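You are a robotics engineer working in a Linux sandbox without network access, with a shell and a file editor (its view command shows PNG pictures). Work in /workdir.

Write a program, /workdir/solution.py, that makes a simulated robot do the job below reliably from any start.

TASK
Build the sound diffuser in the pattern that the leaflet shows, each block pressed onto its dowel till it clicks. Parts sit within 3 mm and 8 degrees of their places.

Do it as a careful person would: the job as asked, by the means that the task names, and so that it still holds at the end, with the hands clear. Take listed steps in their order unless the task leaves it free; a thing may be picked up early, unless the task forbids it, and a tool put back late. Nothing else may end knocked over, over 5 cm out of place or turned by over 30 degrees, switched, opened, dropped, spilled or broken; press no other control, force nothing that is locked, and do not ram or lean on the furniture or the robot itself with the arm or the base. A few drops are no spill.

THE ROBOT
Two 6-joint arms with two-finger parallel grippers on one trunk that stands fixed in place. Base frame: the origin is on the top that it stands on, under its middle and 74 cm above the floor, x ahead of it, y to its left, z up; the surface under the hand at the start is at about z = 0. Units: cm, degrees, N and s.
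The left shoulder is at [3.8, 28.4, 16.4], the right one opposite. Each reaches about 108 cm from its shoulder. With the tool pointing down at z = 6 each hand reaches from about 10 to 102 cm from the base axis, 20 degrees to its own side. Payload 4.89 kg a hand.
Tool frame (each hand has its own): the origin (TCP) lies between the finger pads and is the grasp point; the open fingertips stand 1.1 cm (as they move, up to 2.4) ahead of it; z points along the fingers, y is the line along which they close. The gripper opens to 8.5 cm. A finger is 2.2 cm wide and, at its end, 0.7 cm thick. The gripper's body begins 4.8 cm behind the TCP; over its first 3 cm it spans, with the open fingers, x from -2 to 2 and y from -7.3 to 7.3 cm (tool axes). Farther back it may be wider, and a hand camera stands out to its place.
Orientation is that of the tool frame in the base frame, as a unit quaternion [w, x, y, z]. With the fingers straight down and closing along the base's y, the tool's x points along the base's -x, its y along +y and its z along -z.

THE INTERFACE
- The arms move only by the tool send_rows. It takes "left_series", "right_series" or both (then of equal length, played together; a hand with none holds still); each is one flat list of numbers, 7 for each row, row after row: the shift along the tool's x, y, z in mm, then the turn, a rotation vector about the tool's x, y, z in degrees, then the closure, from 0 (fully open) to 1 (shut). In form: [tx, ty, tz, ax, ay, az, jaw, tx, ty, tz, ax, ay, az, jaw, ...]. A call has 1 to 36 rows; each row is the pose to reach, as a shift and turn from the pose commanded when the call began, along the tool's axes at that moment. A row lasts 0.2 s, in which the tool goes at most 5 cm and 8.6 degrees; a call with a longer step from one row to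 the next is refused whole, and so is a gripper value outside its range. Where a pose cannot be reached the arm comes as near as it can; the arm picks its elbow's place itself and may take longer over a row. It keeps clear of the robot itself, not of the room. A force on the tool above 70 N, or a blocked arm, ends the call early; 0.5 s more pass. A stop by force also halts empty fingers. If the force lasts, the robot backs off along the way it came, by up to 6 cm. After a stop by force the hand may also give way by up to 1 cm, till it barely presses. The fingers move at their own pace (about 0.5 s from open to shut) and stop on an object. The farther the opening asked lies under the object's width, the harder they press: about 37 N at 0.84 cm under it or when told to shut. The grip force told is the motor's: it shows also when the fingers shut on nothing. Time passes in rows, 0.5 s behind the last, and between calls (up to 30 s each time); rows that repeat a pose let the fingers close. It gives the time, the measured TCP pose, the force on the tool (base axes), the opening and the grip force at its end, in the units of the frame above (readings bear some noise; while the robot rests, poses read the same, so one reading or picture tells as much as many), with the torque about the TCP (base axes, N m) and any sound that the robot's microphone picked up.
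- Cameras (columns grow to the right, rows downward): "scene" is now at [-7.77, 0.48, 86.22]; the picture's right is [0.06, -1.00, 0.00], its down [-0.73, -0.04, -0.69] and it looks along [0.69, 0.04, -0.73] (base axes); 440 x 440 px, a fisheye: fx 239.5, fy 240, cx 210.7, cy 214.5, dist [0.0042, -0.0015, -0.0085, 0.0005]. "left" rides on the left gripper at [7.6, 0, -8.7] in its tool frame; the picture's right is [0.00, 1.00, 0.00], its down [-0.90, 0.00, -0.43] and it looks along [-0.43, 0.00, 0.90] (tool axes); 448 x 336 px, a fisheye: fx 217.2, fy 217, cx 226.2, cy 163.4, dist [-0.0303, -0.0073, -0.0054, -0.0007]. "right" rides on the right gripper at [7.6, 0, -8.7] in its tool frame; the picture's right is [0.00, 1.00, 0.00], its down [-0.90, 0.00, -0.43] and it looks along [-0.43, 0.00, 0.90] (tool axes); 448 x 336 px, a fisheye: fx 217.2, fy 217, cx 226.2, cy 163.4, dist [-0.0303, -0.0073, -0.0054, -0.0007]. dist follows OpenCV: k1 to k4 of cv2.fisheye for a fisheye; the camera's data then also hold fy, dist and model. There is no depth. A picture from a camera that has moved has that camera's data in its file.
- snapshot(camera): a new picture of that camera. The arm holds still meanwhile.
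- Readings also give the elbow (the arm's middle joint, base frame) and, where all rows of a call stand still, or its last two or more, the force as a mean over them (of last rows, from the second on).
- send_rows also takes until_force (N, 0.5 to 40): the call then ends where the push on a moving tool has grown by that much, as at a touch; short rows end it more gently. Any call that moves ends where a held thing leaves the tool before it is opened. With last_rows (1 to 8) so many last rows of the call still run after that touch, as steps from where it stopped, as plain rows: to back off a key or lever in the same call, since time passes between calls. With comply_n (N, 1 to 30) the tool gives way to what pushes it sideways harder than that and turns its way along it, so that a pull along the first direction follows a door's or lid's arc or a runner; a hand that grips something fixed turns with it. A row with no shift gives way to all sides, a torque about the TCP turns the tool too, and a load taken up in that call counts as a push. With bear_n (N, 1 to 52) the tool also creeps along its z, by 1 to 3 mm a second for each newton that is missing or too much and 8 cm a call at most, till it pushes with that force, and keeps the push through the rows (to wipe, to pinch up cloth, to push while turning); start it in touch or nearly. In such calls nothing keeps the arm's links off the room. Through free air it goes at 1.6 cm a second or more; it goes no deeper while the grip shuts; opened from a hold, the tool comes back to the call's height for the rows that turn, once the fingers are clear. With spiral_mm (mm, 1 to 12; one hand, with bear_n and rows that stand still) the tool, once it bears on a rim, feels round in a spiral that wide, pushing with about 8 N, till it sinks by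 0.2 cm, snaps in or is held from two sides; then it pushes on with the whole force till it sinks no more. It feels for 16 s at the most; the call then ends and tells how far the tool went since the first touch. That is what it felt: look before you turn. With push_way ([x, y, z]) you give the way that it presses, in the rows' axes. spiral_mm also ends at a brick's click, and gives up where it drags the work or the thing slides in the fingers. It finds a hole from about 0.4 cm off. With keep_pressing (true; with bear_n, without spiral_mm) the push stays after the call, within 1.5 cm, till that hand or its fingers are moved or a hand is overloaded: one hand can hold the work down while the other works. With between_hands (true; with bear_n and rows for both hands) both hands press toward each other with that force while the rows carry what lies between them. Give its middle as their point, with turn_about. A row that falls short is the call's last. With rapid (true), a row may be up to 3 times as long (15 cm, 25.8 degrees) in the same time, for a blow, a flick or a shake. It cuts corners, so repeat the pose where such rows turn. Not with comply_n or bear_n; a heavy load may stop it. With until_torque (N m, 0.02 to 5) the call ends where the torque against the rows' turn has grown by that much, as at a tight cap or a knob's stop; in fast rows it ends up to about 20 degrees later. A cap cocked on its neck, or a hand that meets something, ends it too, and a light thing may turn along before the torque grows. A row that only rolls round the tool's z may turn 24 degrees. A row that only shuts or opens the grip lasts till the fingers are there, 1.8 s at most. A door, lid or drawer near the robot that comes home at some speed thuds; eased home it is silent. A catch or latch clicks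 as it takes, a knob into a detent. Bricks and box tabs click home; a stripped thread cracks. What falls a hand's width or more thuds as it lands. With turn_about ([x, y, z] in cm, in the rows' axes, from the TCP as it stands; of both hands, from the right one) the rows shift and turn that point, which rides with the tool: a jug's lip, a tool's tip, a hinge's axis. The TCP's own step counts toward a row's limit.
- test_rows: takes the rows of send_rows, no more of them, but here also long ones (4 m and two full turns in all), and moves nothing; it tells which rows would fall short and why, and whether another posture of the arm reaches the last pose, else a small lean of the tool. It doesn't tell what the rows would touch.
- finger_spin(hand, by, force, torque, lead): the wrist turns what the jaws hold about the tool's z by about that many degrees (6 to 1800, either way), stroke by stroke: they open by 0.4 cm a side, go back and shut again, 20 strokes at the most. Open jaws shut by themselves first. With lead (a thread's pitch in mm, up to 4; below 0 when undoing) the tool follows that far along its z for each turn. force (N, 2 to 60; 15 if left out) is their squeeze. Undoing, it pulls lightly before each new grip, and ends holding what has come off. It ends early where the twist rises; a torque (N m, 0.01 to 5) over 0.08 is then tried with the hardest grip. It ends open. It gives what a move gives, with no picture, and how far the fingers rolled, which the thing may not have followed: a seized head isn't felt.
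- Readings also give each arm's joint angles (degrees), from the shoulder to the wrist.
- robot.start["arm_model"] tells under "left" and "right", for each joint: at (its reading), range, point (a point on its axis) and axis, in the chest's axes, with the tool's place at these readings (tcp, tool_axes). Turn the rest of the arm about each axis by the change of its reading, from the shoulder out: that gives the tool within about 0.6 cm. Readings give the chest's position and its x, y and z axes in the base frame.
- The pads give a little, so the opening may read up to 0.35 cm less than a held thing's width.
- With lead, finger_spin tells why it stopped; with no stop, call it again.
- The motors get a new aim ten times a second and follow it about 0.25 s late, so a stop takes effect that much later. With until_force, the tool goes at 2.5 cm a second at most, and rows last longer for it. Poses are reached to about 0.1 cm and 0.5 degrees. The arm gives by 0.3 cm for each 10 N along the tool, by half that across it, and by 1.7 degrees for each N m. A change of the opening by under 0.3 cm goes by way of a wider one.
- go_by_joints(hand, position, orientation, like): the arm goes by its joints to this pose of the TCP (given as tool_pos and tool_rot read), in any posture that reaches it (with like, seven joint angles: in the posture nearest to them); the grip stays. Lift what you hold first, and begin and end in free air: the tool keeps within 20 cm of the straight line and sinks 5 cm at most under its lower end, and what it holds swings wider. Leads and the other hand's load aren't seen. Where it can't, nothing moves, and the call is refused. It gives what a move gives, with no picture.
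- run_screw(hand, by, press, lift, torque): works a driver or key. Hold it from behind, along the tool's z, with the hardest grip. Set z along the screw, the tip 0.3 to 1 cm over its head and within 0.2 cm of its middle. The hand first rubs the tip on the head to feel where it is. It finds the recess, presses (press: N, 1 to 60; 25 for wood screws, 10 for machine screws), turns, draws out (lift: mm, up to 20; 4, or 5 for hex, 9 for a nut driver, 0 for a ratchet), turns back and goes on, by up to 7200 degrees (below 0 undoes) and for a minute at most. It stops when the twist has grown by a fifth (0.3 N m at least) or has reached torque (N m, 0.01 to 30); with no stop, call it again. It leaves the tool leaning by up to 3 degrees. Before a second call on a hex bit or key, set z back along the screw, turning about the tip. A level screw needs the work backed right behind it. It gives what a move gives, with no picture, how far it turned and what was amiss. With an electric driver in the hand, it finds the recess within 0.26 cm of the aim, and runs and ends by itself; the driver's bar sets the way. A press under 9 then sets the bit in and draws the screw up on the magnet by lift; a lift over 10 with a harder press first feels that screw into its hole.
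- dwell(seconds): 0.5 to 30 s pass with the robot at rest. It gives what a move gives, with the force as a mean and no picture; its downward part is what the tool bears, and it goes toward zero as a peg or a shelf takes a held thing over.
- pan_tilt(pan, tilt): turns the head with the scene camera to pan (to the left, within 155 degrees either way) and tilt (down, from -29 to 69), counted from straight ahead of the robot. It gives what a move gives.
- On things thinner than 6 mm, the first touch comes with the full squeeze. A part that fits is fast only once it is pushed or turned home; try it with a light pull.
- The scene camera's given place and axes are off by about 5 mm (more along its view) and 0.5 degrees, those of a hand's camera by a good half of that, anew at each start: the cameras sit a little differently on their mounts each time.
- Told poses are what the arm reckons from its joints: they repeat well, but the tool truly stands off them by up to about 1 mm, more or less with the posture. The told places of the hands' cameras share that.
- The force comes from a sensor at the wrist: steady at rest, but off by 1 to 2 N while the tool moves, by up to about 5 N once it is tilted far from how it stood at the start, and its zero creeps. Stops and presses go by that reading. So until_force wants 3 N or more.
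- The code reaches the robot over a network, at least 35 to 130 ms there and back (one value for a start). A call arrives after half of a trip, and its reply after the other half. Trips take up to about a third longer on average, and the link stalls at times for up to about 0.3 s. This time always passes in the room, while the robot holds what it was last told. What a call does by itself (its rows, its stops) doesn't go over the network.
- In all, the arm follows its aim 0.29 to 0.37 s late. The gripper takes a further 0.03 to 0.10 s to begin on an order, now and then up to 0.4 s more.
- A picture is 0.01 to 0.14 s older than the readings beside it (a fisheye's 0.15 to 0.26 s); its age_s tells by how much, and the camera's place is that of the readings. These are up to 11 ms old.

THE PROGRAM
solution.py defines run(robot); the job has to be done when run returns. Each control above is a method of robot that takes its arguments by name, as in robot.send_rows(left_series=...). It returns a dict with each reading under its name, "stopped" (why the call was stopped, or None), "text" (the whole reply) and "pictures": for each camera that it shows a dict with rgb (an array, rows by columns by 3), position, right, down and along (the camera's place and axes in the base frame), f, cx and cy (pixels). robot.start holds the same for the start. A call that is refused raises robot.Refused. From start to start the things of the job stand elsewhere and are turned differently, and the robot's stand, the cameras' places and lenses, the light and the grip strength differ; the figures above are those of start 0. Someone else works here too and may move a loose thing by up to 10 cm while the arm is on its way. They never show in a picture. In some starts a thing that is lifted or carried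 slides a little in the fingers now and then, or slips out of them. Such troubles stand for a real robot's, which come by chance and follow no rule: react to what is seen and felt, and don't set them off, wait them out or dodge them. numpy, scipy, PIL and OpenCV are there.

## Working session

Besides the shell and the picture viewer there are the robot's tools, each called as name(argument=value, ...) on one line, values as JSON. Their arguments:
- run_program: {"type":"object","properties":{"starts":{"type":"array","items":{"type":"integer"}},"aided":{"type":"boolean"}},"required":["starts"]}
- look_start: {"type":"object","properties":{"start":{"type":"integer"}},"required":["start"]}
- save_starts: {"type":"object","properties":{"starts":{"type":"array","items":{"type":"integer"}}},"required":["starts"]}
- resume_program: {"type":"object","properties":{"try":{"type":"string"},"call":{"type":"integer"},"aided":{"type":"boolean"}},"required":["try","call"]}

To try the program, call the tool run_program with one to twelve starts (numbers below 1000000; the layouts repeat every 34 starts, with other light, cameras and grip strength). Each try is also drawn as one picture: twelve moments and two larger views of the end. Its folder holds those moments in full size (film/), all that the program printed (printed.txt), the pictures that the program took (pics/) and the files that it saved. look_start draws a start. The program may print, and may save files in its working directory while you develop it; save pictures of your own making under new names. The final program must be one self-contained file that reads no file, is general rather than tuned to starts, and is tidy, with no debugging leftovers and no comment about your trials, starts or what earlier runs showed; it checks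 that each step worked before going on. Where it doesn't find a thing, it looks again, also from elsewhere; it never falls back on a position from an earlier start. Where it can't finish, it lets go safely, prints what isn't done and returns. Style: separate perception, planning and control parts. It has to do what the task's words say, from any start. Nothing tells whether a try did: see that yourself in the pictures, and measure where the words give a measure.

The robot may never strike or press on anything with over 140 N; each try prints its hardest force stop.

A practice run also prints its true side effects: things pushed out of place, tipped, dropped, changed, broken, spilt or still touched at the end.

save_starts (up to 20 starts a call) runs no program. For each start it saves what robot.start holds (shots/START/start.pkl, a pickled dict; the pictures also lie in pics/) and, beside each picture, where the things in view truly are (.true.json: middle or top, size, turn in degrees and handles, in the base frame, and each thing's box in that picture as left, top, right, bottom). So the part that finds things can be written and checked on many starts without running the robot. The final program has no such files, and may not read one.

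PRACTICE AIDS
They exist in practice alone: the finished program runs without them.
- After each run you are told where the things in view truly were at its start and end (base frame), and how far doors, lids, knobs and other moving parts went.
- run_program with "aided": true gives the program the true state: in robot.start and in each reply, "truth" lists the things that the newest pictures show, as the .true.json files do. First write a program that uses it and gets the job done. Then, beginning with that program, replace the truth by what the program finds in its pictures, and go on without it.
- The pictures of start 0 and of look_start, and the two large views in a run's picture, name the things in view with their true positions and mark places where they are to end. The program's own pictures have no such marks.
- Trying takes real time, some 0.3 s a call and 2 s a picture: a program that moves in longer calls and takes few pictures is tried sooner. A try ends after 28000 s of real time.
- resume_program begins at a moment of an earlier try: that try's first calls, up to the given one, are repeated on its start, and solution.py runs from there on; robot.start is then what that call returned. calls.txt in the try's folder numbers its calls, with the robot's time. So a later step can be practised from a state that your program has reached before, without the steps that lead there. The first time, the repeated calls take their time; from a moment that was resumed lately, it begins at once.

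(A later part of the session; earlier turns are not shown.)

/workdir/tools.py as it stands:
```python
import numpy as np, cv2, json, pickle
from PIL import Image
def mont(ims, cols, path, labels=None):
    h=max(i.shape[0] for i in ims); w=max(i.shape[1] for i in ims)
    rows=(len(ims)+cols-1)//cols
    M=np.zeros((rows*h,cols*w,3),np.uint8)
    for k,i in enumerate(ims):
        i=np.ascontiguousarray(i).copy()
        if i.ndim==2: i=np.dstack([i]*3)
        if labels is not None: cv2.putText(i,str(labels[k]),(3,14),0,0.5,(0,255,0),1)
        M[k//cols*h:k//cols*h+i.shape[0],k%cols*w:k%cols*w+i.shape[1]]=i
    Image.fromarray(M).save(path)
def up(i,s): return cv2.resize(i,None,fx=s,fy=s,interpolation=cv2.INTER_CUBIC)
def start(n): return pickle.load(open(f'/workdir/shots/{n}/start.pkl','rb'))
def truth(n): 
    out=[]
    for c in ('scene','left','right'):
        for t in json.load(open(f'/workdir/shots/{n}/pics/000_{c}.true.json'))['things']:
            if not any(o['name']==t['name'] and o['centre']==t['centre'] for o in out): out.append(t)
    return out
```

```bash
cd /workdir; python3 -c "
from tools import *
for n in range(4,36):
    T=truth(n); s=start(n)
    print('==',n,'head',s['head pan, tilt'],'L',s['left_tool_pos'],'R',s['right_tool_pos'], s['left_tool_rot'] if abs(s['left_tool_rot'][2])<.99 else '', s['right_tool_rot'] if abs(s['right_tool_rot'][2])<.99 else '')
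    o=''
    for t in T:
        if t['name'] in('diffuser frame','diffuser leaflet','block board'): o+=' %s %s %s'%(t['name'].split()[1],t['centre'][:2],t['yaw'])
        elif t['name']!='diffuser block': o+=' ['+t['name']+' '+str(t.get('centre'))+']'
    print('  ',o)
    B=[t for t in T if t['name']=='diffuser block']
    print('  ',len(B),' '.join('%g@(%.0f,%.0f)%s'%(t['size'][2],t['centre'][0],t['centre'][1],'' if t['tilt']==0 else '/T%d'%t['tilt']) for t in B))
"
```

```text
== 4 head [-11.4, 61.3] L [55.68, 6.73, 32.49] R [22.28, -78.26, 34.96]  
    frame [30.3, -8.2] -169.0 [film viewer plug [19.7, -78.5, 21.5]] [film viewer take-up reel [31.2, -87.9, 26.0]] [film viewer cord [21.4, -85.2, 13.4]]
   12 3@(35,14) 3@(23,-35) 3@(52,25) 5.5@(24,-46) 8@(16,19)/T90 8@(41,-57) 8@(45,26) 5.5@(57,-42)/T16 5.5@(48,16) 10.5@(40,-39) 10.5@(37,44)/T90 10.5@(45,-66)/T90
== 5 head [13.3, 42.6] L [53.77, 16.18, 32.53] R [60.22, -39.08, 24.18]  
    frame [38.1, -4.4] -86.0 board [38.5, -33.5] -90.0 leaflet [65.8, -8.3] -92.0 board [37.7, 27.2] -90.0
   12 3@(21,18)/T16 3@(38,-40) 3@(38,12)/T16 5.5@(19,-28) 8@(27,32) 8@(56,-41) 8@(40,28) 5.5@(29,-21) 5.5@(38,37) 10.5@(23,-7) 10.5@(50,18) 10.5@(33,-30)
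== 6 head [-2.5, 59.5] L [53.66, 16.13, 33.27] R [51.48, -22.39, 35.04]  
    frame [28.0, -3.4] -164.0 leaflet [67.3, -3.1] -93.0 board [38.5, 27.5] -90.0 board [38.5, -33.5] -90.0
   12 3@(30,15) 3@(47,-8) 3@(43,15) 5.5@(36,-21) 8@(26,39) 8@(16,-30)/T90 8@(37,49)/T90 5.5@(43,-30) 5.5@(51,43)/T20 10.5@(61,-32)/T90 10.5@(28,26) 10.5@(19,-35)
== 7 head [-22.4, 64.7] L [62.81, 20.81, 29.63] R [61.99, -27.37, 34.5]  
    frame [39.2, -3.8] -89.0 leaflet [65.7, 2.0] -92.0 board [38.3, 27.6] -91.0 board [38.5, -33.5] -90.0
   12 3@(32,20) 3@(24,-39) 3@(45,11)/T16 5.5@(50,-47) 8@(24,10)/T97 8@(60,-27)/T90 8@(36,31) 5.5@(35,-45) 5.5@(46,31) 10.5@(32,-16)/T77 10.5@(55,50)/T90 10.5@(44,-28)
== 8 head [-22.3, 39.9] L [52.3, 20.31, 31.52] R [53.31, -17.66, 34.29]  
    frame [37.8, 1.3] 100.0 leaflet [66.3, -1.1] -89.0 board [38.5, 32.5] -90.0 board [38.5, -28.5] -90.0
   12 3@(57,41) 3@(28,-16) 3@(22,-1) 5.5@(19,-34) 8@(37,31) 8@(20,-8) 8@(36,22) 5.5@(30,-44)/T17 5.5@(47,46) 10.5@(49,-36) 10.5@(46,24) 10.5@(29,-34)
== 9 head [16.0, 56.3] L [60.27, 18.14, 24.79] R [61.3, -27.31, 26.45]  
    frame [37.4, -2.5] -92.0 leaflet [66.7, 7.7] -92.0 board [38.5, -33.5] -90.0 board [36.3, 29.0] -100.0
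   11 3@(43,44)/T18 3@(38,-19)/T19 5.5@(23,-37) 8@(33,38) 8@(31,-54)/T90 8@(22,-5) 5.5@(20,-24)/T16 5.5@(28,25) 10.5@(48,-42) 10.5@(44,29) 10.5@(62,-30)/T90
== 10 head [-4.9, 47.8] L [51.59, 21.99, 29.57] R [61.51, -24.64, 31.98]  
    frame [41.3, 7.0] -78.0 leaflet [67.8, 16.6] -90.0 board [35.9, 39.0] -98.0 board [36.9, -22.1] -90.0
   12 3@(28,32) 3@(32,-37)/T19 3@(22,18) 5.5@(38,-15) 8@(56,32)/T56 8@(28,-20) 8@(46,25) 5.5@(28,-12) 5.5@(37,40) 10.5@(37,-23) 10.5@(38,26) 10.5@(52,-31)
== 11 head [23.2, 52.9] L [55.15, 43.86, 31.19] R [65.33, -28.26, 27.22]  
    frame [37.8, 7.7] -26.0 board [37.6, 41.1] -93.0 board [38.5, -23.5] -90.0 leaflet [66.5, 7.3] -93.0
   12 3@(33,52) 3@(18,-30) 3@(55,34)/T17 5.5@(37,-18) 8@(19,37)/T17 8@(46,-27) 8@(18,46) 5.5@(37,-25) 5.5@(28,43) 10.5@(21,-11) 10.5@(37,41) 10.5@(49,-14)
== 12 head [-15.8, 58.8] L [60.97, 29.58, 34.32] R [52.97, -18.41, 28.99]  
    frame [36.6, -4.4] -174.0 leaflet [61.4, -1.2] -92.0 board [32.0, -31.8] -87.0 board [33.5, 27.5] -90.0
   12 3@(14,11) 3@(46,-43) 3@(25,44)/T18 5.5@(30,-35) 8@(22,11)/T13 8@(33,-51)/T90 8@(37,35) 5.5@(18,-32) 5.5@(25,35) 10.5@(23,-21) 10.5@(52,26) 10.5@(42,-22)
== 13 head [-2.0, 65.8] L [51.28, 22.79, 27.25] R [56.13, -23.35, 32.12]  
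    frame [32.9, 4.1] 169.0 leaflet [68.1, 5.0] -90.0 board [34.3, 36.6] -105.0 board [37.5, -24.6] -87.0
   12 3@(57,40) 3@(57,-24) 3@(38,23) 5.5@(28,-38) 8@(45,29) 8@(49,-43)/T90 8@(47,52)/T90 5.5@(50,-4) 5.5@(23,40) 10.5@(38,-35) 10.5@(23,26) 10.5@(48,-19)
== 14 head [2.2, 49.3] L [60.46, -1.17, 27.02] R [50.52, -54.57, 27.79]  
    frame [36.9, -16.2] -178.0 leaflet [65.6, -24.5] -91.0 board [38.5, -43.5] -90.0 board [37.6, 17.4] -90.0
   12 3@(23,15) 3@(34,-35) 3@(44,27) 5.5@(19,-28) 8@(32,12) 8@(58,-52) 8@(58,27) 5.5@(43,-62)/T90 5.5@(38,2)/T18 10.5@(47,-31) 10.5@(24,26) 10.5@(37,-49)
== 15 head [9.3, 68.8] L [53.15, 18.05, 35.03] R [50.39, -24.58, 34.34]  
    frame [31.4, -0.7] -111.0 leaflet [67.1, -1.2] -90.0 board [38.1, -30.6] -91.0 board [38.5, 32.5] -90.0
   12 3@(21,20)/T18 3@(50,-7) 3@(32,37) 5.5@(26,-33) 8@(62,30)/T90 8@(32,-41) 8@(41,35) 5.5@(36,-33) 5.5@(30,24) 10.5@(58,-29) 10.5@(15,30)/T90 10.5@(48,-23)
== 16 head [16.7, 68.8] L [53.62, 16.49, 31.2] R [49.74, -25.91, 31.92]  
    frame [37.6, -6.6] -91.0 leaflet [65.2, -6.4] -89.0 board [38.5, 22.5] -90.0 board [38.5, -38.5] -90.0
   12 3@(28,17) 3@(34,-30) 3@(19,18) 5.5@(37,-43) 8@(44,23) 8@(22,-17) 8@(46,43)/T90 5.5@(50,-49) 5.5@(20,27)/T18 10.5@(33,-20)/T71 10.5@(34,9) 10.5@(63,-31)/T90
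== 17 head [-1.5, 63.9] L [60.56, 53.12, 27.97] R [55.36, -9.04, 28.34]  
    frame [33.4, 2.7] -103.0 leaflet [66.7, 7.8] -91.0 board [38.5, -28.5] -90.0 [patch lead [60.0, 80.8, 0.3]]
   12 3@(23,21) 3@(35,-33) 3@(50,46) 5.5@(27,-40) 8@(25,42) 8@(31,-16) 8@(20,32)/T16 5.5@(24,-15) 5.5@(52,37) 10.5@(49,-11) 10.5@(30,54)/T90 10.5@(38,-15)
== 18 head [-8.6, 68.8] L [56.73, 25.78, 32.58] R [55.58, -20.97, 32.16]  
    frame [31.1, 5.3] 87.0 leaflet [65.8, 7.6] -89.0 board [38.5, -23.5] -90.0 board [38.2, 36.9] -89.0
   12 3@(31,40) 3@(51,-15) 3@(20,28) 5.5@(42,-29) 8@(42,25) 8@(46,-3) 8@(46,56)/T90 5.5@(21,-23)/T22 5.5@(49,14) 10.5@(15,-31)/T90 10.5@(23,45) 10.5@(57,-23)
== 19 head [12.8, 41.7] L [59.41, 25.0, 31.36] R [66.05, -28.76, 28.78]  
    frame [28.9, -4.2] 25.0 leaflet [66.8, -7.5] -88.0 board [38.5, 27.5] -90.0 board [37.0, -34.6] -90.0
   12 3@(19,14) 3@(23,-24) 3@(56,32)/T12 5.5@(32,-42) 8@(39,14) 8@(28,-33) 8@(49,19) 5.5@(40,-51)/T19 5.5@(38,41) 10.5@(46,-32) 10.5@(30,48)/T90 10.5@(43,-40)
== 20 head [-29.7, 67.7] L [47.45, -2.85, 27.19] R [22.67, -31.53, 33.26]  
    frame [34.8, -15.9] -85.0 leaflet [61.5, -7.5] -91.0 board [33.5, 17.5] -90.0 board [33.5, -43.5] -90.0
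   12 3@(26,28) 3@(18,-8) 3@(40,20) 5.5@(53,-50) 8@(25,1)/T15 8@(15,-31) 8@(36,35)/T19 5.5@(28,-60)/T18 5.5@(36,2)/T22 10.5@(36,-39) 10.5@(10,8)/T90 10.5@(41,-64)/T90
== 21 head [-16.1, 41.2] L [53.02, 18.41, 28.74] R [58.8, -30.31, 32.88]  
    frame [35.9, 1.6] -170.0 leaflet [65.4, -1.8] -90.0 board [38.5, 32.5] -90.0 board [38.5, -28.5] -90.0
   12 3@(31,46) 3@(28,-30) 3@(19,16) 5.5@(38,-45)/T13 8@(46,22) 8@(42,-18) 8@(20,41) 5.5@(56,-39)/T22 5.5@(30,14)/T90 10.5@(46,-27) 10.5@(48,31) 10.5@(15,-29)/T90
== 22 head [-34.9, 64.7] L [54.09, 14.93, 33.43] R [49.84, -25.58, 32.3]  
    frame [26.6, -2.5] -1.0 leaflet [66.1, -2.4] -89.0 board [37.1, -37.2] -93.0 board [36.4, 25.6] -88.0
   12 3@(28,13) 3@(24,-32) 3@(23,24) 5.5@(24,-48) 8@(37,24) 8@(45,-21) 8@(36,14) 5.5@(38,-40) 5.5@(57,32)/T90 10.5@(47,-38) 10.5@(50,-11) 10.5@(41,-60)/T90
== 23 head [-9.5, 54.3] L [53.86, 15.73, 30.49] R [57.84, -31.42, 26.68]  
    frame [37.0, -13.0] -90.0 leaflet [66.9, -9.1] -91.0 board [38.5, 17.5] -90.0 board [35.6, -44.7] -93.0
   12 3@(24,20) 3@(51,-13) 3@(33,32)/T19 5.5@(39,-58) 8@(39,17) 8@(23,-14) 8@(48,9) 5.5@(34,-46) 5.5@(41,31) 10.5@(26,-50) 10.5@(64,22)/T90 10.5@(25,-38)
== 24 head [-8.1, 55.3] L [40.23, 61.99, 35.73] R [65.34, -28.27, 25.74]  
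    frame [40.5, 3.7] 103.0 leaflet [66.0, 2.9] -91.0 board [34.6, -26.8] -85.0 board [38.5, 37.5] -90.0
   11 3@(31,53)/T17 3@(23,6) 3@(39,25) 5.5@(23,-18) 8@(19,43) 8@(36,-14) 8@(44,58)/T90 5.5@(36,-26) 5.5@(52,47) 10.5@(22,-1) 10.5@(29,44)
== 25 head [25.3, 53.2] L [60.89, 29.17, 28.65] R [67.85, -29.2, 25.7]  
    frame [34.2, 1.6] 169.0 leaflet [66.5, -12.3] -87.0 board [37.7, 30.0] -89.0 board [38.5, -33.5] -90.0
   12 3@(55,28)/T13 3@(19,-36) 3@(26,18) 5.5@(57,-44)/T18 8@(41,27) 8@(50,-13)/T90 8@(56,41)/T12 5.5@(43,-28) 5.5@(19,30)/T12 10.5@(20,-18) 10.5@(46,52)/T90 10.5@(14,-26)/T90
== 26 head [23.0, 68.8] L [49.33, 26.69, 34.77] R [56.28, -20.78, 35.24]  
    frame [34.8, 3.0] 87.0 board [38.5, 37.5] -90.0 leaflet [66.4, 4.7] -86.0 board [38.5, -23.5] -90.0
   12 3@(25,50) 3@(26,-37) 3@(49,17) 5.5@(38,-36) 8@(37,51) 8@(36,-14) 8@(41,56)/T90 5.5@(18,-31)/T90 5.5@(20,37) 10.5@(19,-1) 10.5@(28,20) 10.5@(37,-26)
== 27 head [-4.2, 59.1] L [43.0, 54.02, 36.46] R [53.06, -39.57, 26.48]  
    frame [28.4, -3.6] 72.0 board [38.5, -33.5] -90.0 leaflet [66.8, -9.8] -90.0 board [38.5, 27.5] -90.0
   12 3@(28,43)/T20 3@(46,-3) 3@(30,17) 5.5@(56,-52)/T90 8@(40,38) 8@(34,-46) 8@(48,20) 5.5@(50,-16) 5.5@(52,36) 10.5@(43,-26) 10.5@(14,31)/T90 10.5@(24,-42)
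== 28 head [1.4, 62.3] L [53.45, 17.04, 25.69] R [66.01, -39.36, 31.03]  
    frame [17.1, -0.2] 0.0 leaflet [66.0, -6.9] -87.0 board [38.5, 32.5] -90.0 board [37.7, -28.5] -87.0
   12 3@(44,16)/T13 3@(48,-6) 3@(40,0) 5.5@(38,-9) 8@(59,38)/T90 8@(54,-40) 8@(19,27)/T13 5.5@(40,-20) 5.5@(26,45) 10.5@(22,-29) 10.5@(46,32) 10.5@(38,-37)
== 29 head [18.8, 49.1] L [55.59, 7.5, 29.77] R [55.6, -37.59, 26.86]  
    frame [27.0, -3.0] -90.0 leaflet [56.7, 8.8] -89.0 board [28.5, -33.5] -90.0 board [28.5, 27.5] -90.0
   12 3@(17,18) 3@(9,2) 3@(27,11)/T17 5.5@(9,-21) 8@(18,27) 8@(18,-37) 8@(34,40) 5.5@(30,-37) 5.5@(21,43)/T19 10.5@(39,-14)/T90 10.5@(42,22) 10.5@(30,-45)
== 30 head [5.2, 68.3] L [51.53, 22.16, 31.68] R [54.95, -11.68, 30.72]  
    frame [29.5, 5.8] 89.0 leaflet [67.4, 15.2] -92.0 board [38.5, -23.5] -90.0 board [38.5, 37.5] -90.0
   12 3@(20,25) 3@(29,-27) 3@(39,24) 5.5@(51,-8)/T15 8@(46,16) 8@(40,-28) 8@(36,34) 5.5@(30,-40)/T19 5.5@(27,37) 10.5@(15,-16)/T90 10.5@(46,60)/T90 10.5@(63,-22)/T90
== 31 head [10.7, 68.8] L [57.15, 34.31, 32.29] R [55.57, -7.64, 26.85]  
    frame [39.3, 6.1] 1.0 leaflet [66.8, 9.3] -93.0 board [38.5, -23.5] -90.0 board [38.5, 37.5] -90.0
   12 3@(21,14) 3@(32,-22) 3@(55,39)/T23 5.5@(36,-13) 8@(51,20) 8@(20,4) 8@(42,29) 5.5@(57,-20)/T15 5.5@(36,21)/T14 10.5@(38,-32) 10.5@(34,42) 10.5@(27,-35)
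== 32 head [-8.0, 55.6] L [47.28, -4.45, 29.02] R [42.01, -48.67, 30.19]  
    frame [22.7, -9.1] 6.0 leaflet [67.5, -11.4] -92.0 board [38.5, -38.5] -90.0 [film viewer plug [19.7, -73.5, 21.5]]
   12 3@(56,25)/T13 3@(33,-52) 3@(34,14) 5.5@(39,-19) 8@(42,16) 8@(46,-51) 8@(48,26) 5.5@(53,-47) 5.5@(21,10)/T15 10.5@(41,-34) 10.5@(41,-7) 10.5@(26,-41)
== 33 head [-5.2, 59.4] L [52.44, 19.98, 28.31] R [58.46, -36.67, 28.28]  
    frame [22.1, -4.5] -105.0 board [33.5, 27.5] -90.0 leaflet [62.8, -8.6] -92.0 board [32.3, -33.4] -89.0
   11 3@(22,31) 3@(50,-35) 3@(24,42)/T18 5.5@(22,-35) 8@(42,7) 8@(30,-53)/T90 8@(54,26)/T90 5.5@(48,38) 10.5@(45,-14) 10.5@(36,20) 10.5@(51,-43)
== 34 head [-21.6, 57.0] L [57.0, 17.82, 27.38] R [64.77, -26.59, 25.61]  
    frame [22.1, 1.7] 27.0 leaflet [62.4, 4.4] -87.0 board [33.5, 32.5] -90.0 board [33.5, -28.5] -90.0
   12 3@(38,46) 3@(16,-17)/T16 3@(24,31) 5.5@(52,-34)/T18 8@(28,42) 8@(28,-35) 8@(55,33)/T90 5.5@(40,-42) 5.5@(45,13) 10.5@(22,-16) 10.5@(36,30) 10.5@(57,-26)/T90
== 35 head [-3.6, 68.8] L [61.87, 4.59, 29.24] R [65.37, -28.26, 27.22]  
    frame [23.7, -7.4] 41.0 leaflet [62.5, -10.6] -91.0 board [32.9, -38.8] -92.0 board [33.5, 22.5] -90.0
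   10 3@(33,27) 3@(38,-35) 3@(27,38)/T19 8@(40,27) 8@(27,20) 5.5@(30,-27) 5.5@(45,2)/T90 10.5@(43,-27) 10.5@(20,14) 10.5@(45,-40)
```

```bash
cd /workdir; cat > solution.py <<'EOF'
import numpy as np, pickle, time, os, sys
from scipy.spatial.transform import Rotation as Rot
def q2R(q): return Rot.from_quat([q[1],q[2],q[3],q[0]]).as_matrix()
def Rz(d): return Rot.from_euler('z',d,degrees=True).as_matrix()
def Ry(d): return Rot.from_euler('y',d,degrees=True).as_matrix()
DOWN=np.diag([-1.,1,-1])
class B:
    def __init__(s,r):
        s.r=r; s.last=r.start; s.jaw={'left':0,'right':0}; s.shots=[]
    def pose(s,h): return np.array(s.last[h+'_tool_pos']),q2R(s.last[h+'_tool_rot'])
    def move(s,h,p,R,step=4.0,**k):
        p0,R0=s.pose(h); d=R0.T@(np.array(p)-p0); rv=Rot.from_matrix(R0.T@R).as_rotvec(degrees=True)
        n=max(1,int(np.ceil(max(np.linalg.norm(d)/step,np.linalg.norm(rv)/8))))
        rows=[]
        for i in range(1,n+1): rows+=list(d*10*i/n)+list(rv*i/n)+[s.jaw[h]]
        t=time.time()
        s.last=s.r.send_rows(**{h+'_series':[float(x) for x in rows]},**k)
        p1,R1=s.pose(h)
        print('move',h,np.round(p,2),'err',np.round(p1-p,2),np.round(Rot.from_matrix(R.T@R1).as_rotvec(degrees=True),2),s.last['stopped'],list(s.last['pictures']),'t',s.last['t'],round(time.time()-t,2))
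    def snap(s,c):
        t=time.time()
        s.last=s.r.snapshot(camera=c); s.shots.append((c,s.last)); print('snap',round(time.time()-t,2),s.last['t'])
def run(robot):
    print(os.getcwd(),os.listdir('.'),os.path.exists('/workdir/tools.py'),[a for a in dir(robot) if a[0]!='_'])
    b=B(robot)
    print(robot.start.get('truth'))
    b.move('left',[45,20,34],DOWN)
    print(b.last['text'])
    b.move('left',[25,2,22],DOWN@Ry(-25)); b.snap('left')
    print(b.last['text'])
    b.move('left',[25,2,8],DOWN); b.snap('left')
    b.move('left',[30,2,8],DOWN@Ry(-25)); b.snap('left')
    b.move('left',[30,2,24],DOWN)
    b.move('left',[48,0,22],DOWN@Ry(-25)); b.snap('left')
    b.move('left',[48,-3,18],DOWN@Ry(-25)); b.snap('left')
    b.move('left',[40,30,30],DOWN); b.snap('left')
    b.move('right',[45,-25,16],DOWN); b.snap('right')
    b.move('right',[45,-25,30],DOWN);
    b.move('right',[70,-27,30],Rz(160)@DOWN);
    b.move('right',[66,-27,14],Rz(160)@DOWN); b.snap('right')
    print(robot.test_rows(left_series=[0,0,100,0,0,0,0, 300,0,200,0,0,0,0,300,150,200,0,0,0,0]))
    b.move('right',[45,-15,30],DOWN);
    b.last=robot.pan_tilt(pan=0,tilt=60); print(list(b.last['pictures']),b.last['text']); b.snap('scene')
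    pickle.dump(b.shots,open('shots.pkl','wb'))
EOF
```

```text
(no output)
```

run_program(starts=[0], aided=true)

```text
start 0: the program crashed; ended at 4 s after 3 calls; force stops 0; side effects: none; picture: runs/003_start0/film.png
truly, at the start (base frame, cm): diffuser frame middle [22.1, 1.7, 1.6], turned 27.0 degrees; diffuser block middle [37.5, 46.4, 2.6], turned -179.0 degrees; diffuser block middle [15.8, -17.1, 2.0], turned -178.0 degrees; diffuser block middle [23.8, 31.3, 2.6], turned -21.0 degrees; diffuser block middle [52.0, -34.1, 3.3], turned -149.0 degrees; diffuser block middle [27.6, 42.1, 5.1], turned 37.0 degrees; diffuser block middle [27.8, -34.9, 5.1], turned -77.0 degrees; diffuser block middle [54.6, 32.9, 2.3], turned -35.0 degrees; diffuser block middle [40.5, -42.1, 3.9], turned 12.0 degrees; diffuser block middle [44.9, 13.0, 2.8], turned -154.0 degrees; diffuser block middle [22.5, -16.2, 6.4], turned 105.0 degrees; diffuser block middle [36.3, 29.9, 6.4], turned -14.0 degrees; diffuser block middle [57.0, -25.5, 2.3], turned -85.0 degrees; diffuser leaflet middle [62.4, 4.4, 13.3], turned -87.0 degrees; block board middle [33.5, 32.5, 0.6], turned -90.0 degrees; block board middle [33.5, -28.5, 0.6], turned -90.0 degrees
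truly, at the end (base frame, cm): diffuser frame middle [22.1, 1.7, 1.6], turned 27.0 degrees; diffuser block middle [37.5, 46.4, 2.6], turned -179.0 degrees; diffuser block middle [15.8, -17.1, 2.0], turned -178.0 degrees; diffuser block middle [23.8, 31.3, 2.6], turned -21.0 degrees; diffuser block middle [52.0, -34.1, 3.3], turned -149.0 degrees; diffuser block middle [27.6, 42.1, 5.1], turned 37.0 degrees; diffuser block middle [27.8, -34.9, 5.1], turned -77.0 degrees; diffuser block middle [54.6, 32.9, 2.3], turned -35.0 degrees; diffuser block middle [40.5, -42.1, 3.9], turned 12.0 degrees; diffuser block middle [44.9, 13.0, 2.8], turned -154.0 degrees; diffuser block middle [22.5, -16.2, 6.4], turned 105.0 degrees; diffuser block middle [36.3, 29.9, 6.4], turned -14.0 degrees; diffuser block middle [57.0, -25.5, 2.3], turned -85.0 degrees; block board middle [33.5, -28.5, 0.6], turned -90.0 degrees; block board middle [33.5, 32.5, 0.6], turned -90.0 degrees; diffuser leaflet middle [62.4, 4.4, 13.3], turned -87.0 degrees
4.5, 4.5, 5.5], 'yaw': -154.0, 'tilt': 0, 'foot_top_z': [0.0, 5.5]}, {'name': 'diffuser block', 'centre': [22.5, -16.2, 6.4], 'size': [4.5, 4.5, 10.5], 'yaw': 105.0, 'tilt': 0, 'foot_top_z': [1.1, 11.6]}, {'name': 'diffuser block', 'centre': [36.3, 29.9, 6.4], 'size': [4.5, 4.5, 10.5], 'yaw': -14.0, 'tilt': 0, 'foot_top_z': [1.1, 11.6]}, {'name': 'diffuser block', 'centre': [57.0, -25.5, 2.3], 'size': [4.5, 4.5, 10.5], 'yaw': -85.0, 'tilt': 90, 'foot_top_z': [0.0, 4.5]}, {'name': 'diffuser leaflet', 'centre': [62.4, 4.4, 13.3], 'size': [42.0, 19.3, 26.5], 'yaw': -87.0, 'tilt': 0, 'foot_top_z': [0.0, 26.5]}, {'name': 'block board', 'centre': [33.5, 32.5, 0.6], 'size': [28.0, 31.0, 1.1], 'yaw': -90.0, 'tilt': 0, 'foot_top_z': [0.0, 1.1]}, {'name':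 'block board', 'centre': [33.5, -28.5, 0.6], 'size': [28.0, 31.0, 1.1], 'yaw': -90.0, 'tilt': 0, 'foot_top_z': [0.0, 1.1]}]
move left [45 20 34] err [0.   0.04 0.01] [ 0.11 -0.11  0.11] None [] t 1.3 0.6
t: 1.3
left_tool_pos: [45.0, 20.04, 34.01]
left_tool_rot: [0.001, 0.001, 1.0, -0.001]
left_ft_force: [0.6, 0.0, 0.0]
left_ft_torque: [0.02, 0.07, -0.03]
left_grip_width: 8.51
left_grip_force: 0.0
left_joint angles: [11.9, -8.9, 0.0, 99.2, 90.4, 89.9, 11.8]
left_elbow: [-0.6, 42.69, 58.4]
right_tool_pos: [58.74, -32.99, 29.43]
right_tool_rot: [-0.001, 0.0, 1.0, -0.001]
right_ft_force: [-0.2, -0.1, -0.5]
right_ft_torque: [-0.01, -0.02, 0.01]
right_grip_width: 8.51
right_grip_force: 0.1
right_joint angles: [-4.8, 4.0, 0.0, 93.5, 97.5, 90.1, -4.8]
right_elbow: [9.0, -41.6, 58.81]
left joints allow a turn about the tool's z of: [180.0, -160.0]
chest position: [0.0, -0.01, 16.4]
chest axes: [[1.0, 0.0, 0.0], [0.0, 1.0, 0.0], [0.0, 0.0, 1.0]]
head pan, tilt: [3.3, 46.6]
move left [25  2 22] err [-0.03 -0.06  0.  ] [-0.19 -0.18 -0.31] None [] t 3.6 0.96
Traceback (most recent call last):
  File "solution.py", line 29, in run
    b.move('left',[25,2,22],DOWN@Ry(-25)); b.snap('left')
                                           ~~~~~~^^^^^^^^
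  File "solution.py", line 22, in snap
    s.last=s.r.snapshot(camera=c); s.shots.append((c,s.last)); print('snap',round(time.time()-t,2),s.last['t'])
                                                                                                   ~~~~~~^^^^^
KeyError: 't'
```

```bash
cd /workdir; python3 - <<'EOF'
s=open('solution.py').read()
s=s.replace("s.last=s.r.snapshot(camera=c); s.shots.append((c,s.last)); print('snap',round(time.time()-t,2),s.last['t'])","r=s.r.snapshot(camera=c); s.shots.append((c,r,s.last)); print('snap',round(time.time()-t,2),list(r),r['text'])")
s=s.replace("    print(robot.start.get('truth'))\n","").replace("    print(b.last['text'])\n","")
s=s.replace("b.move('left',[25,2,22],DOWN@Ry(-25))","b.move('left',[25,2,22],DOWN@Ry(25))").replace("[30,2,8],DOWN@Ry(-25)","[25,2,8],DOWN@Ry(25)")
s=s.replace("[48,0,22],DOWN@Ry(-25)","[48,0,24],DOWN@Ry(-20)").replace("[48,-3,18],DOWN@Ry(-25)","[50,-6,14],DOWN@Ry(-20)")
s=s.replace(",b.last['text']); b.snap('scene')","); b.snap('scene')")
open('solution.py','w').write(s)
EOF
ls -R runs | head -30; head -c 600 runs/003_start0/printed.txt; cat runs/003_start0/calls.txt | cut -c1-200
```

```text
runs:
003_start0

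runs/003_start0:
calls.txt
film
film.png
pics
printed.txt
solution.py

runs/003_start0/film:
00_0s.png
01_0s.png
02_0s.png
03_0s.png
04_0s.png
05_0s.png
06_4s.png
07_4s.png
08_4s.png
09_4s.png
10_4s.png
11_4s.png

runs/003_start0/pics:
000_left.json
000_left.png
000_right.json
000_right.png
/workdir/runs/003_start0 ['.link', 'solution.py', 'printed.txt', 'pics'] True ['Refused', 'start']
[{'name': 'diffuser frame', 'centre': [22.1, 1.7, 1.6], 'size': [21.2, 19.6, 3.2], 'yaw': 27.0, 'tilt': 0, 'foot_top_z': [0.0, 3.2]}, {'name': 'diffuser block', 'centre': [37.5, 46.4, 2.6], 'size': [4.5, 4.5, 3.0], 'yaw': -179.0, 'tilt': 0, 'foot_top_z': [1.1, 4.1]}, {'name': 'diffuser block', 'centre': [15.8, -17.1, 2.0], 'size': [4.5, 4.5, 3.0], 'yaw': -178.0, 'tilt': 16, 'foot_top_z': [0.0, 4.1]}, {'name': 'diffuser block', 'centre': [23.8, 31.3, 2.6], 'size': [4.5, 4.5, 3.0], 'yaw': -21.0, 't1 1.3 s send_rows
2 3.6 s send_rows
3 3.7 s snapshot
```

run_program(starts=[0])

```text
start 0: the program ran to its end; ended at 31 s after 24 calls; force stops 0; side effects: none; picture: runs/004_start0/film.png
truly, at the start (base frame, cm): diffuser frame middle [22.1, 1.7, 1.6], turned 27.0 degrees; diffuser block middle [37.5, 46.4, 2.6], turned -179.0 degrees; diffuser block middle [15.8, -17.1, 2.0], turned -178.0 degrees; diffuser block middle [23.8, 31.3, 2.6], turned -21.0 degrees; diffuser block middle [52.0, -34.1, 3.3], turned -149.0 degrees; diffuser block middle [27.6, 42.1, 5.1], turned 37.0 degrees; diffuser block middle [27.8, -34.9, 5.1], turned -77.0 degrees; diffuser block middle [54.6, 32.9, 2.3], turned -35.0 degrees; diffuser block middle [40.5, -42.1, 3.9], turned 12.0 degrees; diffuser block middle [44.9, 13.0, 2.8], turned -154.0 degrees; diffuser block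 middle [22.5, -16.2, 6.4], turned 105.0 degrees; diffuser block middle [36.3, 29.9, 6.4], turned -14.0 degrees; diffuser block middle [57.0, -25.5, 2.3], turned -85.0 degrees; diffuser leaflet middle [62.4, 4.4, 13.3], turned -87.0 degrees; block board middle [33.5, 32.5, 0.6], turned -90.0 degrees; block board middle [33.5, -28.5, 0.6], turned -90.0 degrees
truly, at the end (base frame, cm): diffuser frame middle [22.1, 1.7, 1.6], turned 27.0 degrees; diffuser block middle [37.5, 46.4, 2.6], turned -179.0 degrees; diffuser block middle [15.8, -17.1, 2.0], turned -178.0 degrees; diffuser block middle [23.8, 31.3, 2.6], turned -21.0 degrees; diffuser block middle [52.0, -34.1, 3.3], turned -149.0 degrees; diffuser block middle [27.6, 42.1, 5.1], turned 37.0 degrees; diffuser block middle [27.8, -34.9, 5.1], turned -77.0 degrees; diffuser block middle [54.6, 32.9, 2.3], turned -35.0 degrees; diffuser block middle [40.5, -42.1, 3.9], turned 12.0 degrees; diffuser block middle [44.9, 13.0, 2.8], turned -154.0 degrees; diffuser block middle [22.5, -16.2, 6.4], turned 105.0 degrees; diffuser block middle [36.3, 29.9, 6.4], turned -14.0 degrees; diffuser block middle [57.0, -25.5, 2.3], turned -85.0 degrees; block board middle [33.5, 32.5, 0.6], turned -90.0 degrees; diffuser leaflet middle [62.4, 4.4, 13.3], turned -87.0 degrees; block board middle [33.5, -28.5, 0.6], turned -90.0 degrees
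/workdir/runs/004_start0 ['.link', 'solution.py', 'printed.txt', 'pics'] True ['Refused', 'start']
move left [45 20 34] err [ 0.    0.   -0.02] [ 0.11 -0.11  0.11] None [] t 1.3 0.57
move left [25  2 22] err [-0.04  0.    0.04] [-0.17  0.07 -0.27] None [] t 3.6 0.93
snap 0.73 ['stopped', 'text', 'taken', 'pictures'] taken
move left [25  2  8] err [ 0.08 -0.11  0.02] [ 0.23  0.34 -0.11] None [] t 5.2 0.63
snap 0.91 ['stopped', 'text', 'taken', 'pictures'] taken
move left [25  2  8] err [-0.06  0.03 -0.01] [-0.02 -0.51  0.11] None [] t 6.7 0.66
snap 0.6 ['stopped', 'text', 'taken', 'pictures'] taken
move left [30  2 24] err [ 0.12  0.   -0.05] [-0.23  0.34 -0.23] None [] t 8.5 0.72
move left [48  0 24] err [-0.05 -0.05  0.09] [0.36 0.08 0.05] None [] t 10.2 0.72
snap 1.07 ['stopped', 'text', 'taken', 'pictures'] taken
move left [50 -6 14] err [ 0.07 -0.03 -0.03] [-0.09 -0.17  0.13] None [] t 11.6 0.56
snap 0.61 ['stopped', 'text', 'taken', 'pictures'] taken
move left [40 30 30] err [-0.11 -0.04  0.02] [ 0.46 -0.34 -0.23] None [] t 14.5 1.21
snap 0.66 ['stopped', 'text', 'taken', 'pictures'] taken
move right [ 45 -25  16] err [ 0.   -0.05  0.  ] [0.11 0.   0.  ] None [] t 16.5 0.82
snap 0.87 ['stopped', 'text', 'taken', 'pictures'] taken
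move right [ 45 -25  30] err [-0.02  0.06 -0.03] [0.11 0.   0.  ] None [] t 18.1 0.63
move right [ 70 -27  30] err [-0.02 -0.07  0.03] [ 0.25  0.07 -0.08] None [] t 23.0 1.96
move right [ 66 -27  14] err [0.01 0.02 0.  ] [ 0.23 -0.04  0.04] None [] t 24.7 1.08
snap 0.71 ['stopped', 'text', 'taken', 'pictures'] taken
{'stopped': None, 'text': "left hand would fall short: row 2, 3 (row 2: the arm would meet the robot's body; short by 12.9 cm and 0.0 degrees; no clear posture reaches the last pose from here)", 'left hand would fall short': "row 2, 3 (row 2: the arm would meet the robot's body; short by 12.9 cm and 0.0 degrees; no clear posture reaches the last pose from here)", 'pictures': {}}
move right [ 45 -15  30] err [0.05 0.12 0.04] [0.   0.34 0.23] None [] t 29.4 1.88
[]
snap 0.81 ['stopped', 'text', 'taken', 'pictures'] taken
```

```bash
cd /workdir; python3 -c "
from tools import *
S=pickle.load(open('runs/004_start0/shots.pkl','rb'))
mont([up(r['pictures'][c]['rgb'],2) for c,r,l in S[:4]],2,'v/a.png')
mont([up(r['pictures'][c]['rgb'],2) for c,r,l in S[4:8]],2,'v/b.png')
for c,r,l in S[:3]: print({k:v for k,v in r['pictures'][c].items() if k!='rgb'}, l[c+'_tool_pos'],l[c+'_tool_rot'],r['taken'])
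print(S[1][2]['text'])
"
```

```text
{'position': array([21.78,  1.89, 33.11]), 'right': array([-0.004 ,  1.    ,  0.0058]), 'down': array([1.    , 0.004 , 0.0058]), 'along': array([ 0.0057,  0.0059, -1.    ]), 'f': 217.2, 'cx': 226.2, 'cy': 163.4, 'fy': 217.0, 'dist': array([-0.0303, -0.0073, -0.0054, -0.0007]), 'model': 'fisheye', 'age_s': 0.183} [24.96, 2.0, 22.04] [-0.217, -0.002, 0.976, 0.002] 
{'position': array([17.54,  1.88, 16.73]), 'right': array([-0.0022,  1.    , -0.0033]), 'down': array([0.9048, 0.0033, 0.4259]), 'along': array([ 0.4259, -0.0021, -0.9048]), 'f': 217.2, 'cx': 226.2, 'cy': 163.4, 'fy': 217.0, 'dist': array([-0.0303, -0.0073, -0.0054, -0.0007]), 'model': 'fisheye', 'age_s': 0.181} [25.08, 1.89, 8.02] [-0.003, -0.001, 1.0, -0.002] 
{'position': array([21.62,  2.02, 19.06]), 'right': array([2.e-04, 1.e+00, 8.e-04]), 'down': array([ 9.998e-01, -2.000e-04,  1.660e-02]), 'along': array([ 1.660e-02,  8.000e-04, -9.998e-01]), 'f': 217.2, 'cx': 226.2, 'cy': 163.4, 'fy': 217.0, 'dist': array([-0.0303, -0.0073, -0.0054, -0.0007]), 'model': 'fisheye', 'age_s': 0.179} [24.94, 2.03, 7.99] [-0.212, 0.001, 0.977, 0.0] 
t: 5.2
left_tool_pos: [25.08, 1.89, 8.02]
left_tool_rot: [-0.003, -0.001, 1.0, -0.002]
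left_ft_force: [0.4, 0.1, 0.1]
left_ft_torque: [-0.01, 0.02, 0.0]
left_grip_width: 8.51
left_grip_force: 0.0
left_joint angles: [46.8, 4.7, 0.0, 127.9, 132.6, 89.6, 46.9]
left_elbow: [7.87, 39.01, 58.79]
right_tool_pos: [58.74, -33.0, 29.43]
right_tool_rot: [0.0, 0.0, 1.0, -0.001]
right_ft_force: [0.4, 0.4, 0.2]
right_ft_torque: [-0.08, 0.06, 0.01]
right_grip_width: 8.51
right_grip_force: 0.1
right_joint angles: [-4.8, 4.0, 0.0, 93.5, 97.5, 90.1, -4.8]
right_elbow: [9.0, -41.49, 58.79]
left joints allow a turn about the tool's z of: [220.0, -120.0]
chest position: [0.0, -0.01, 16.4]
chest axes: [[1.0, 0.0, 0.0], [0.0, 1.0, 0.0], [0.0, 0.0, 1.0]]
head pan, tilt: [3.3, 46.6]
```

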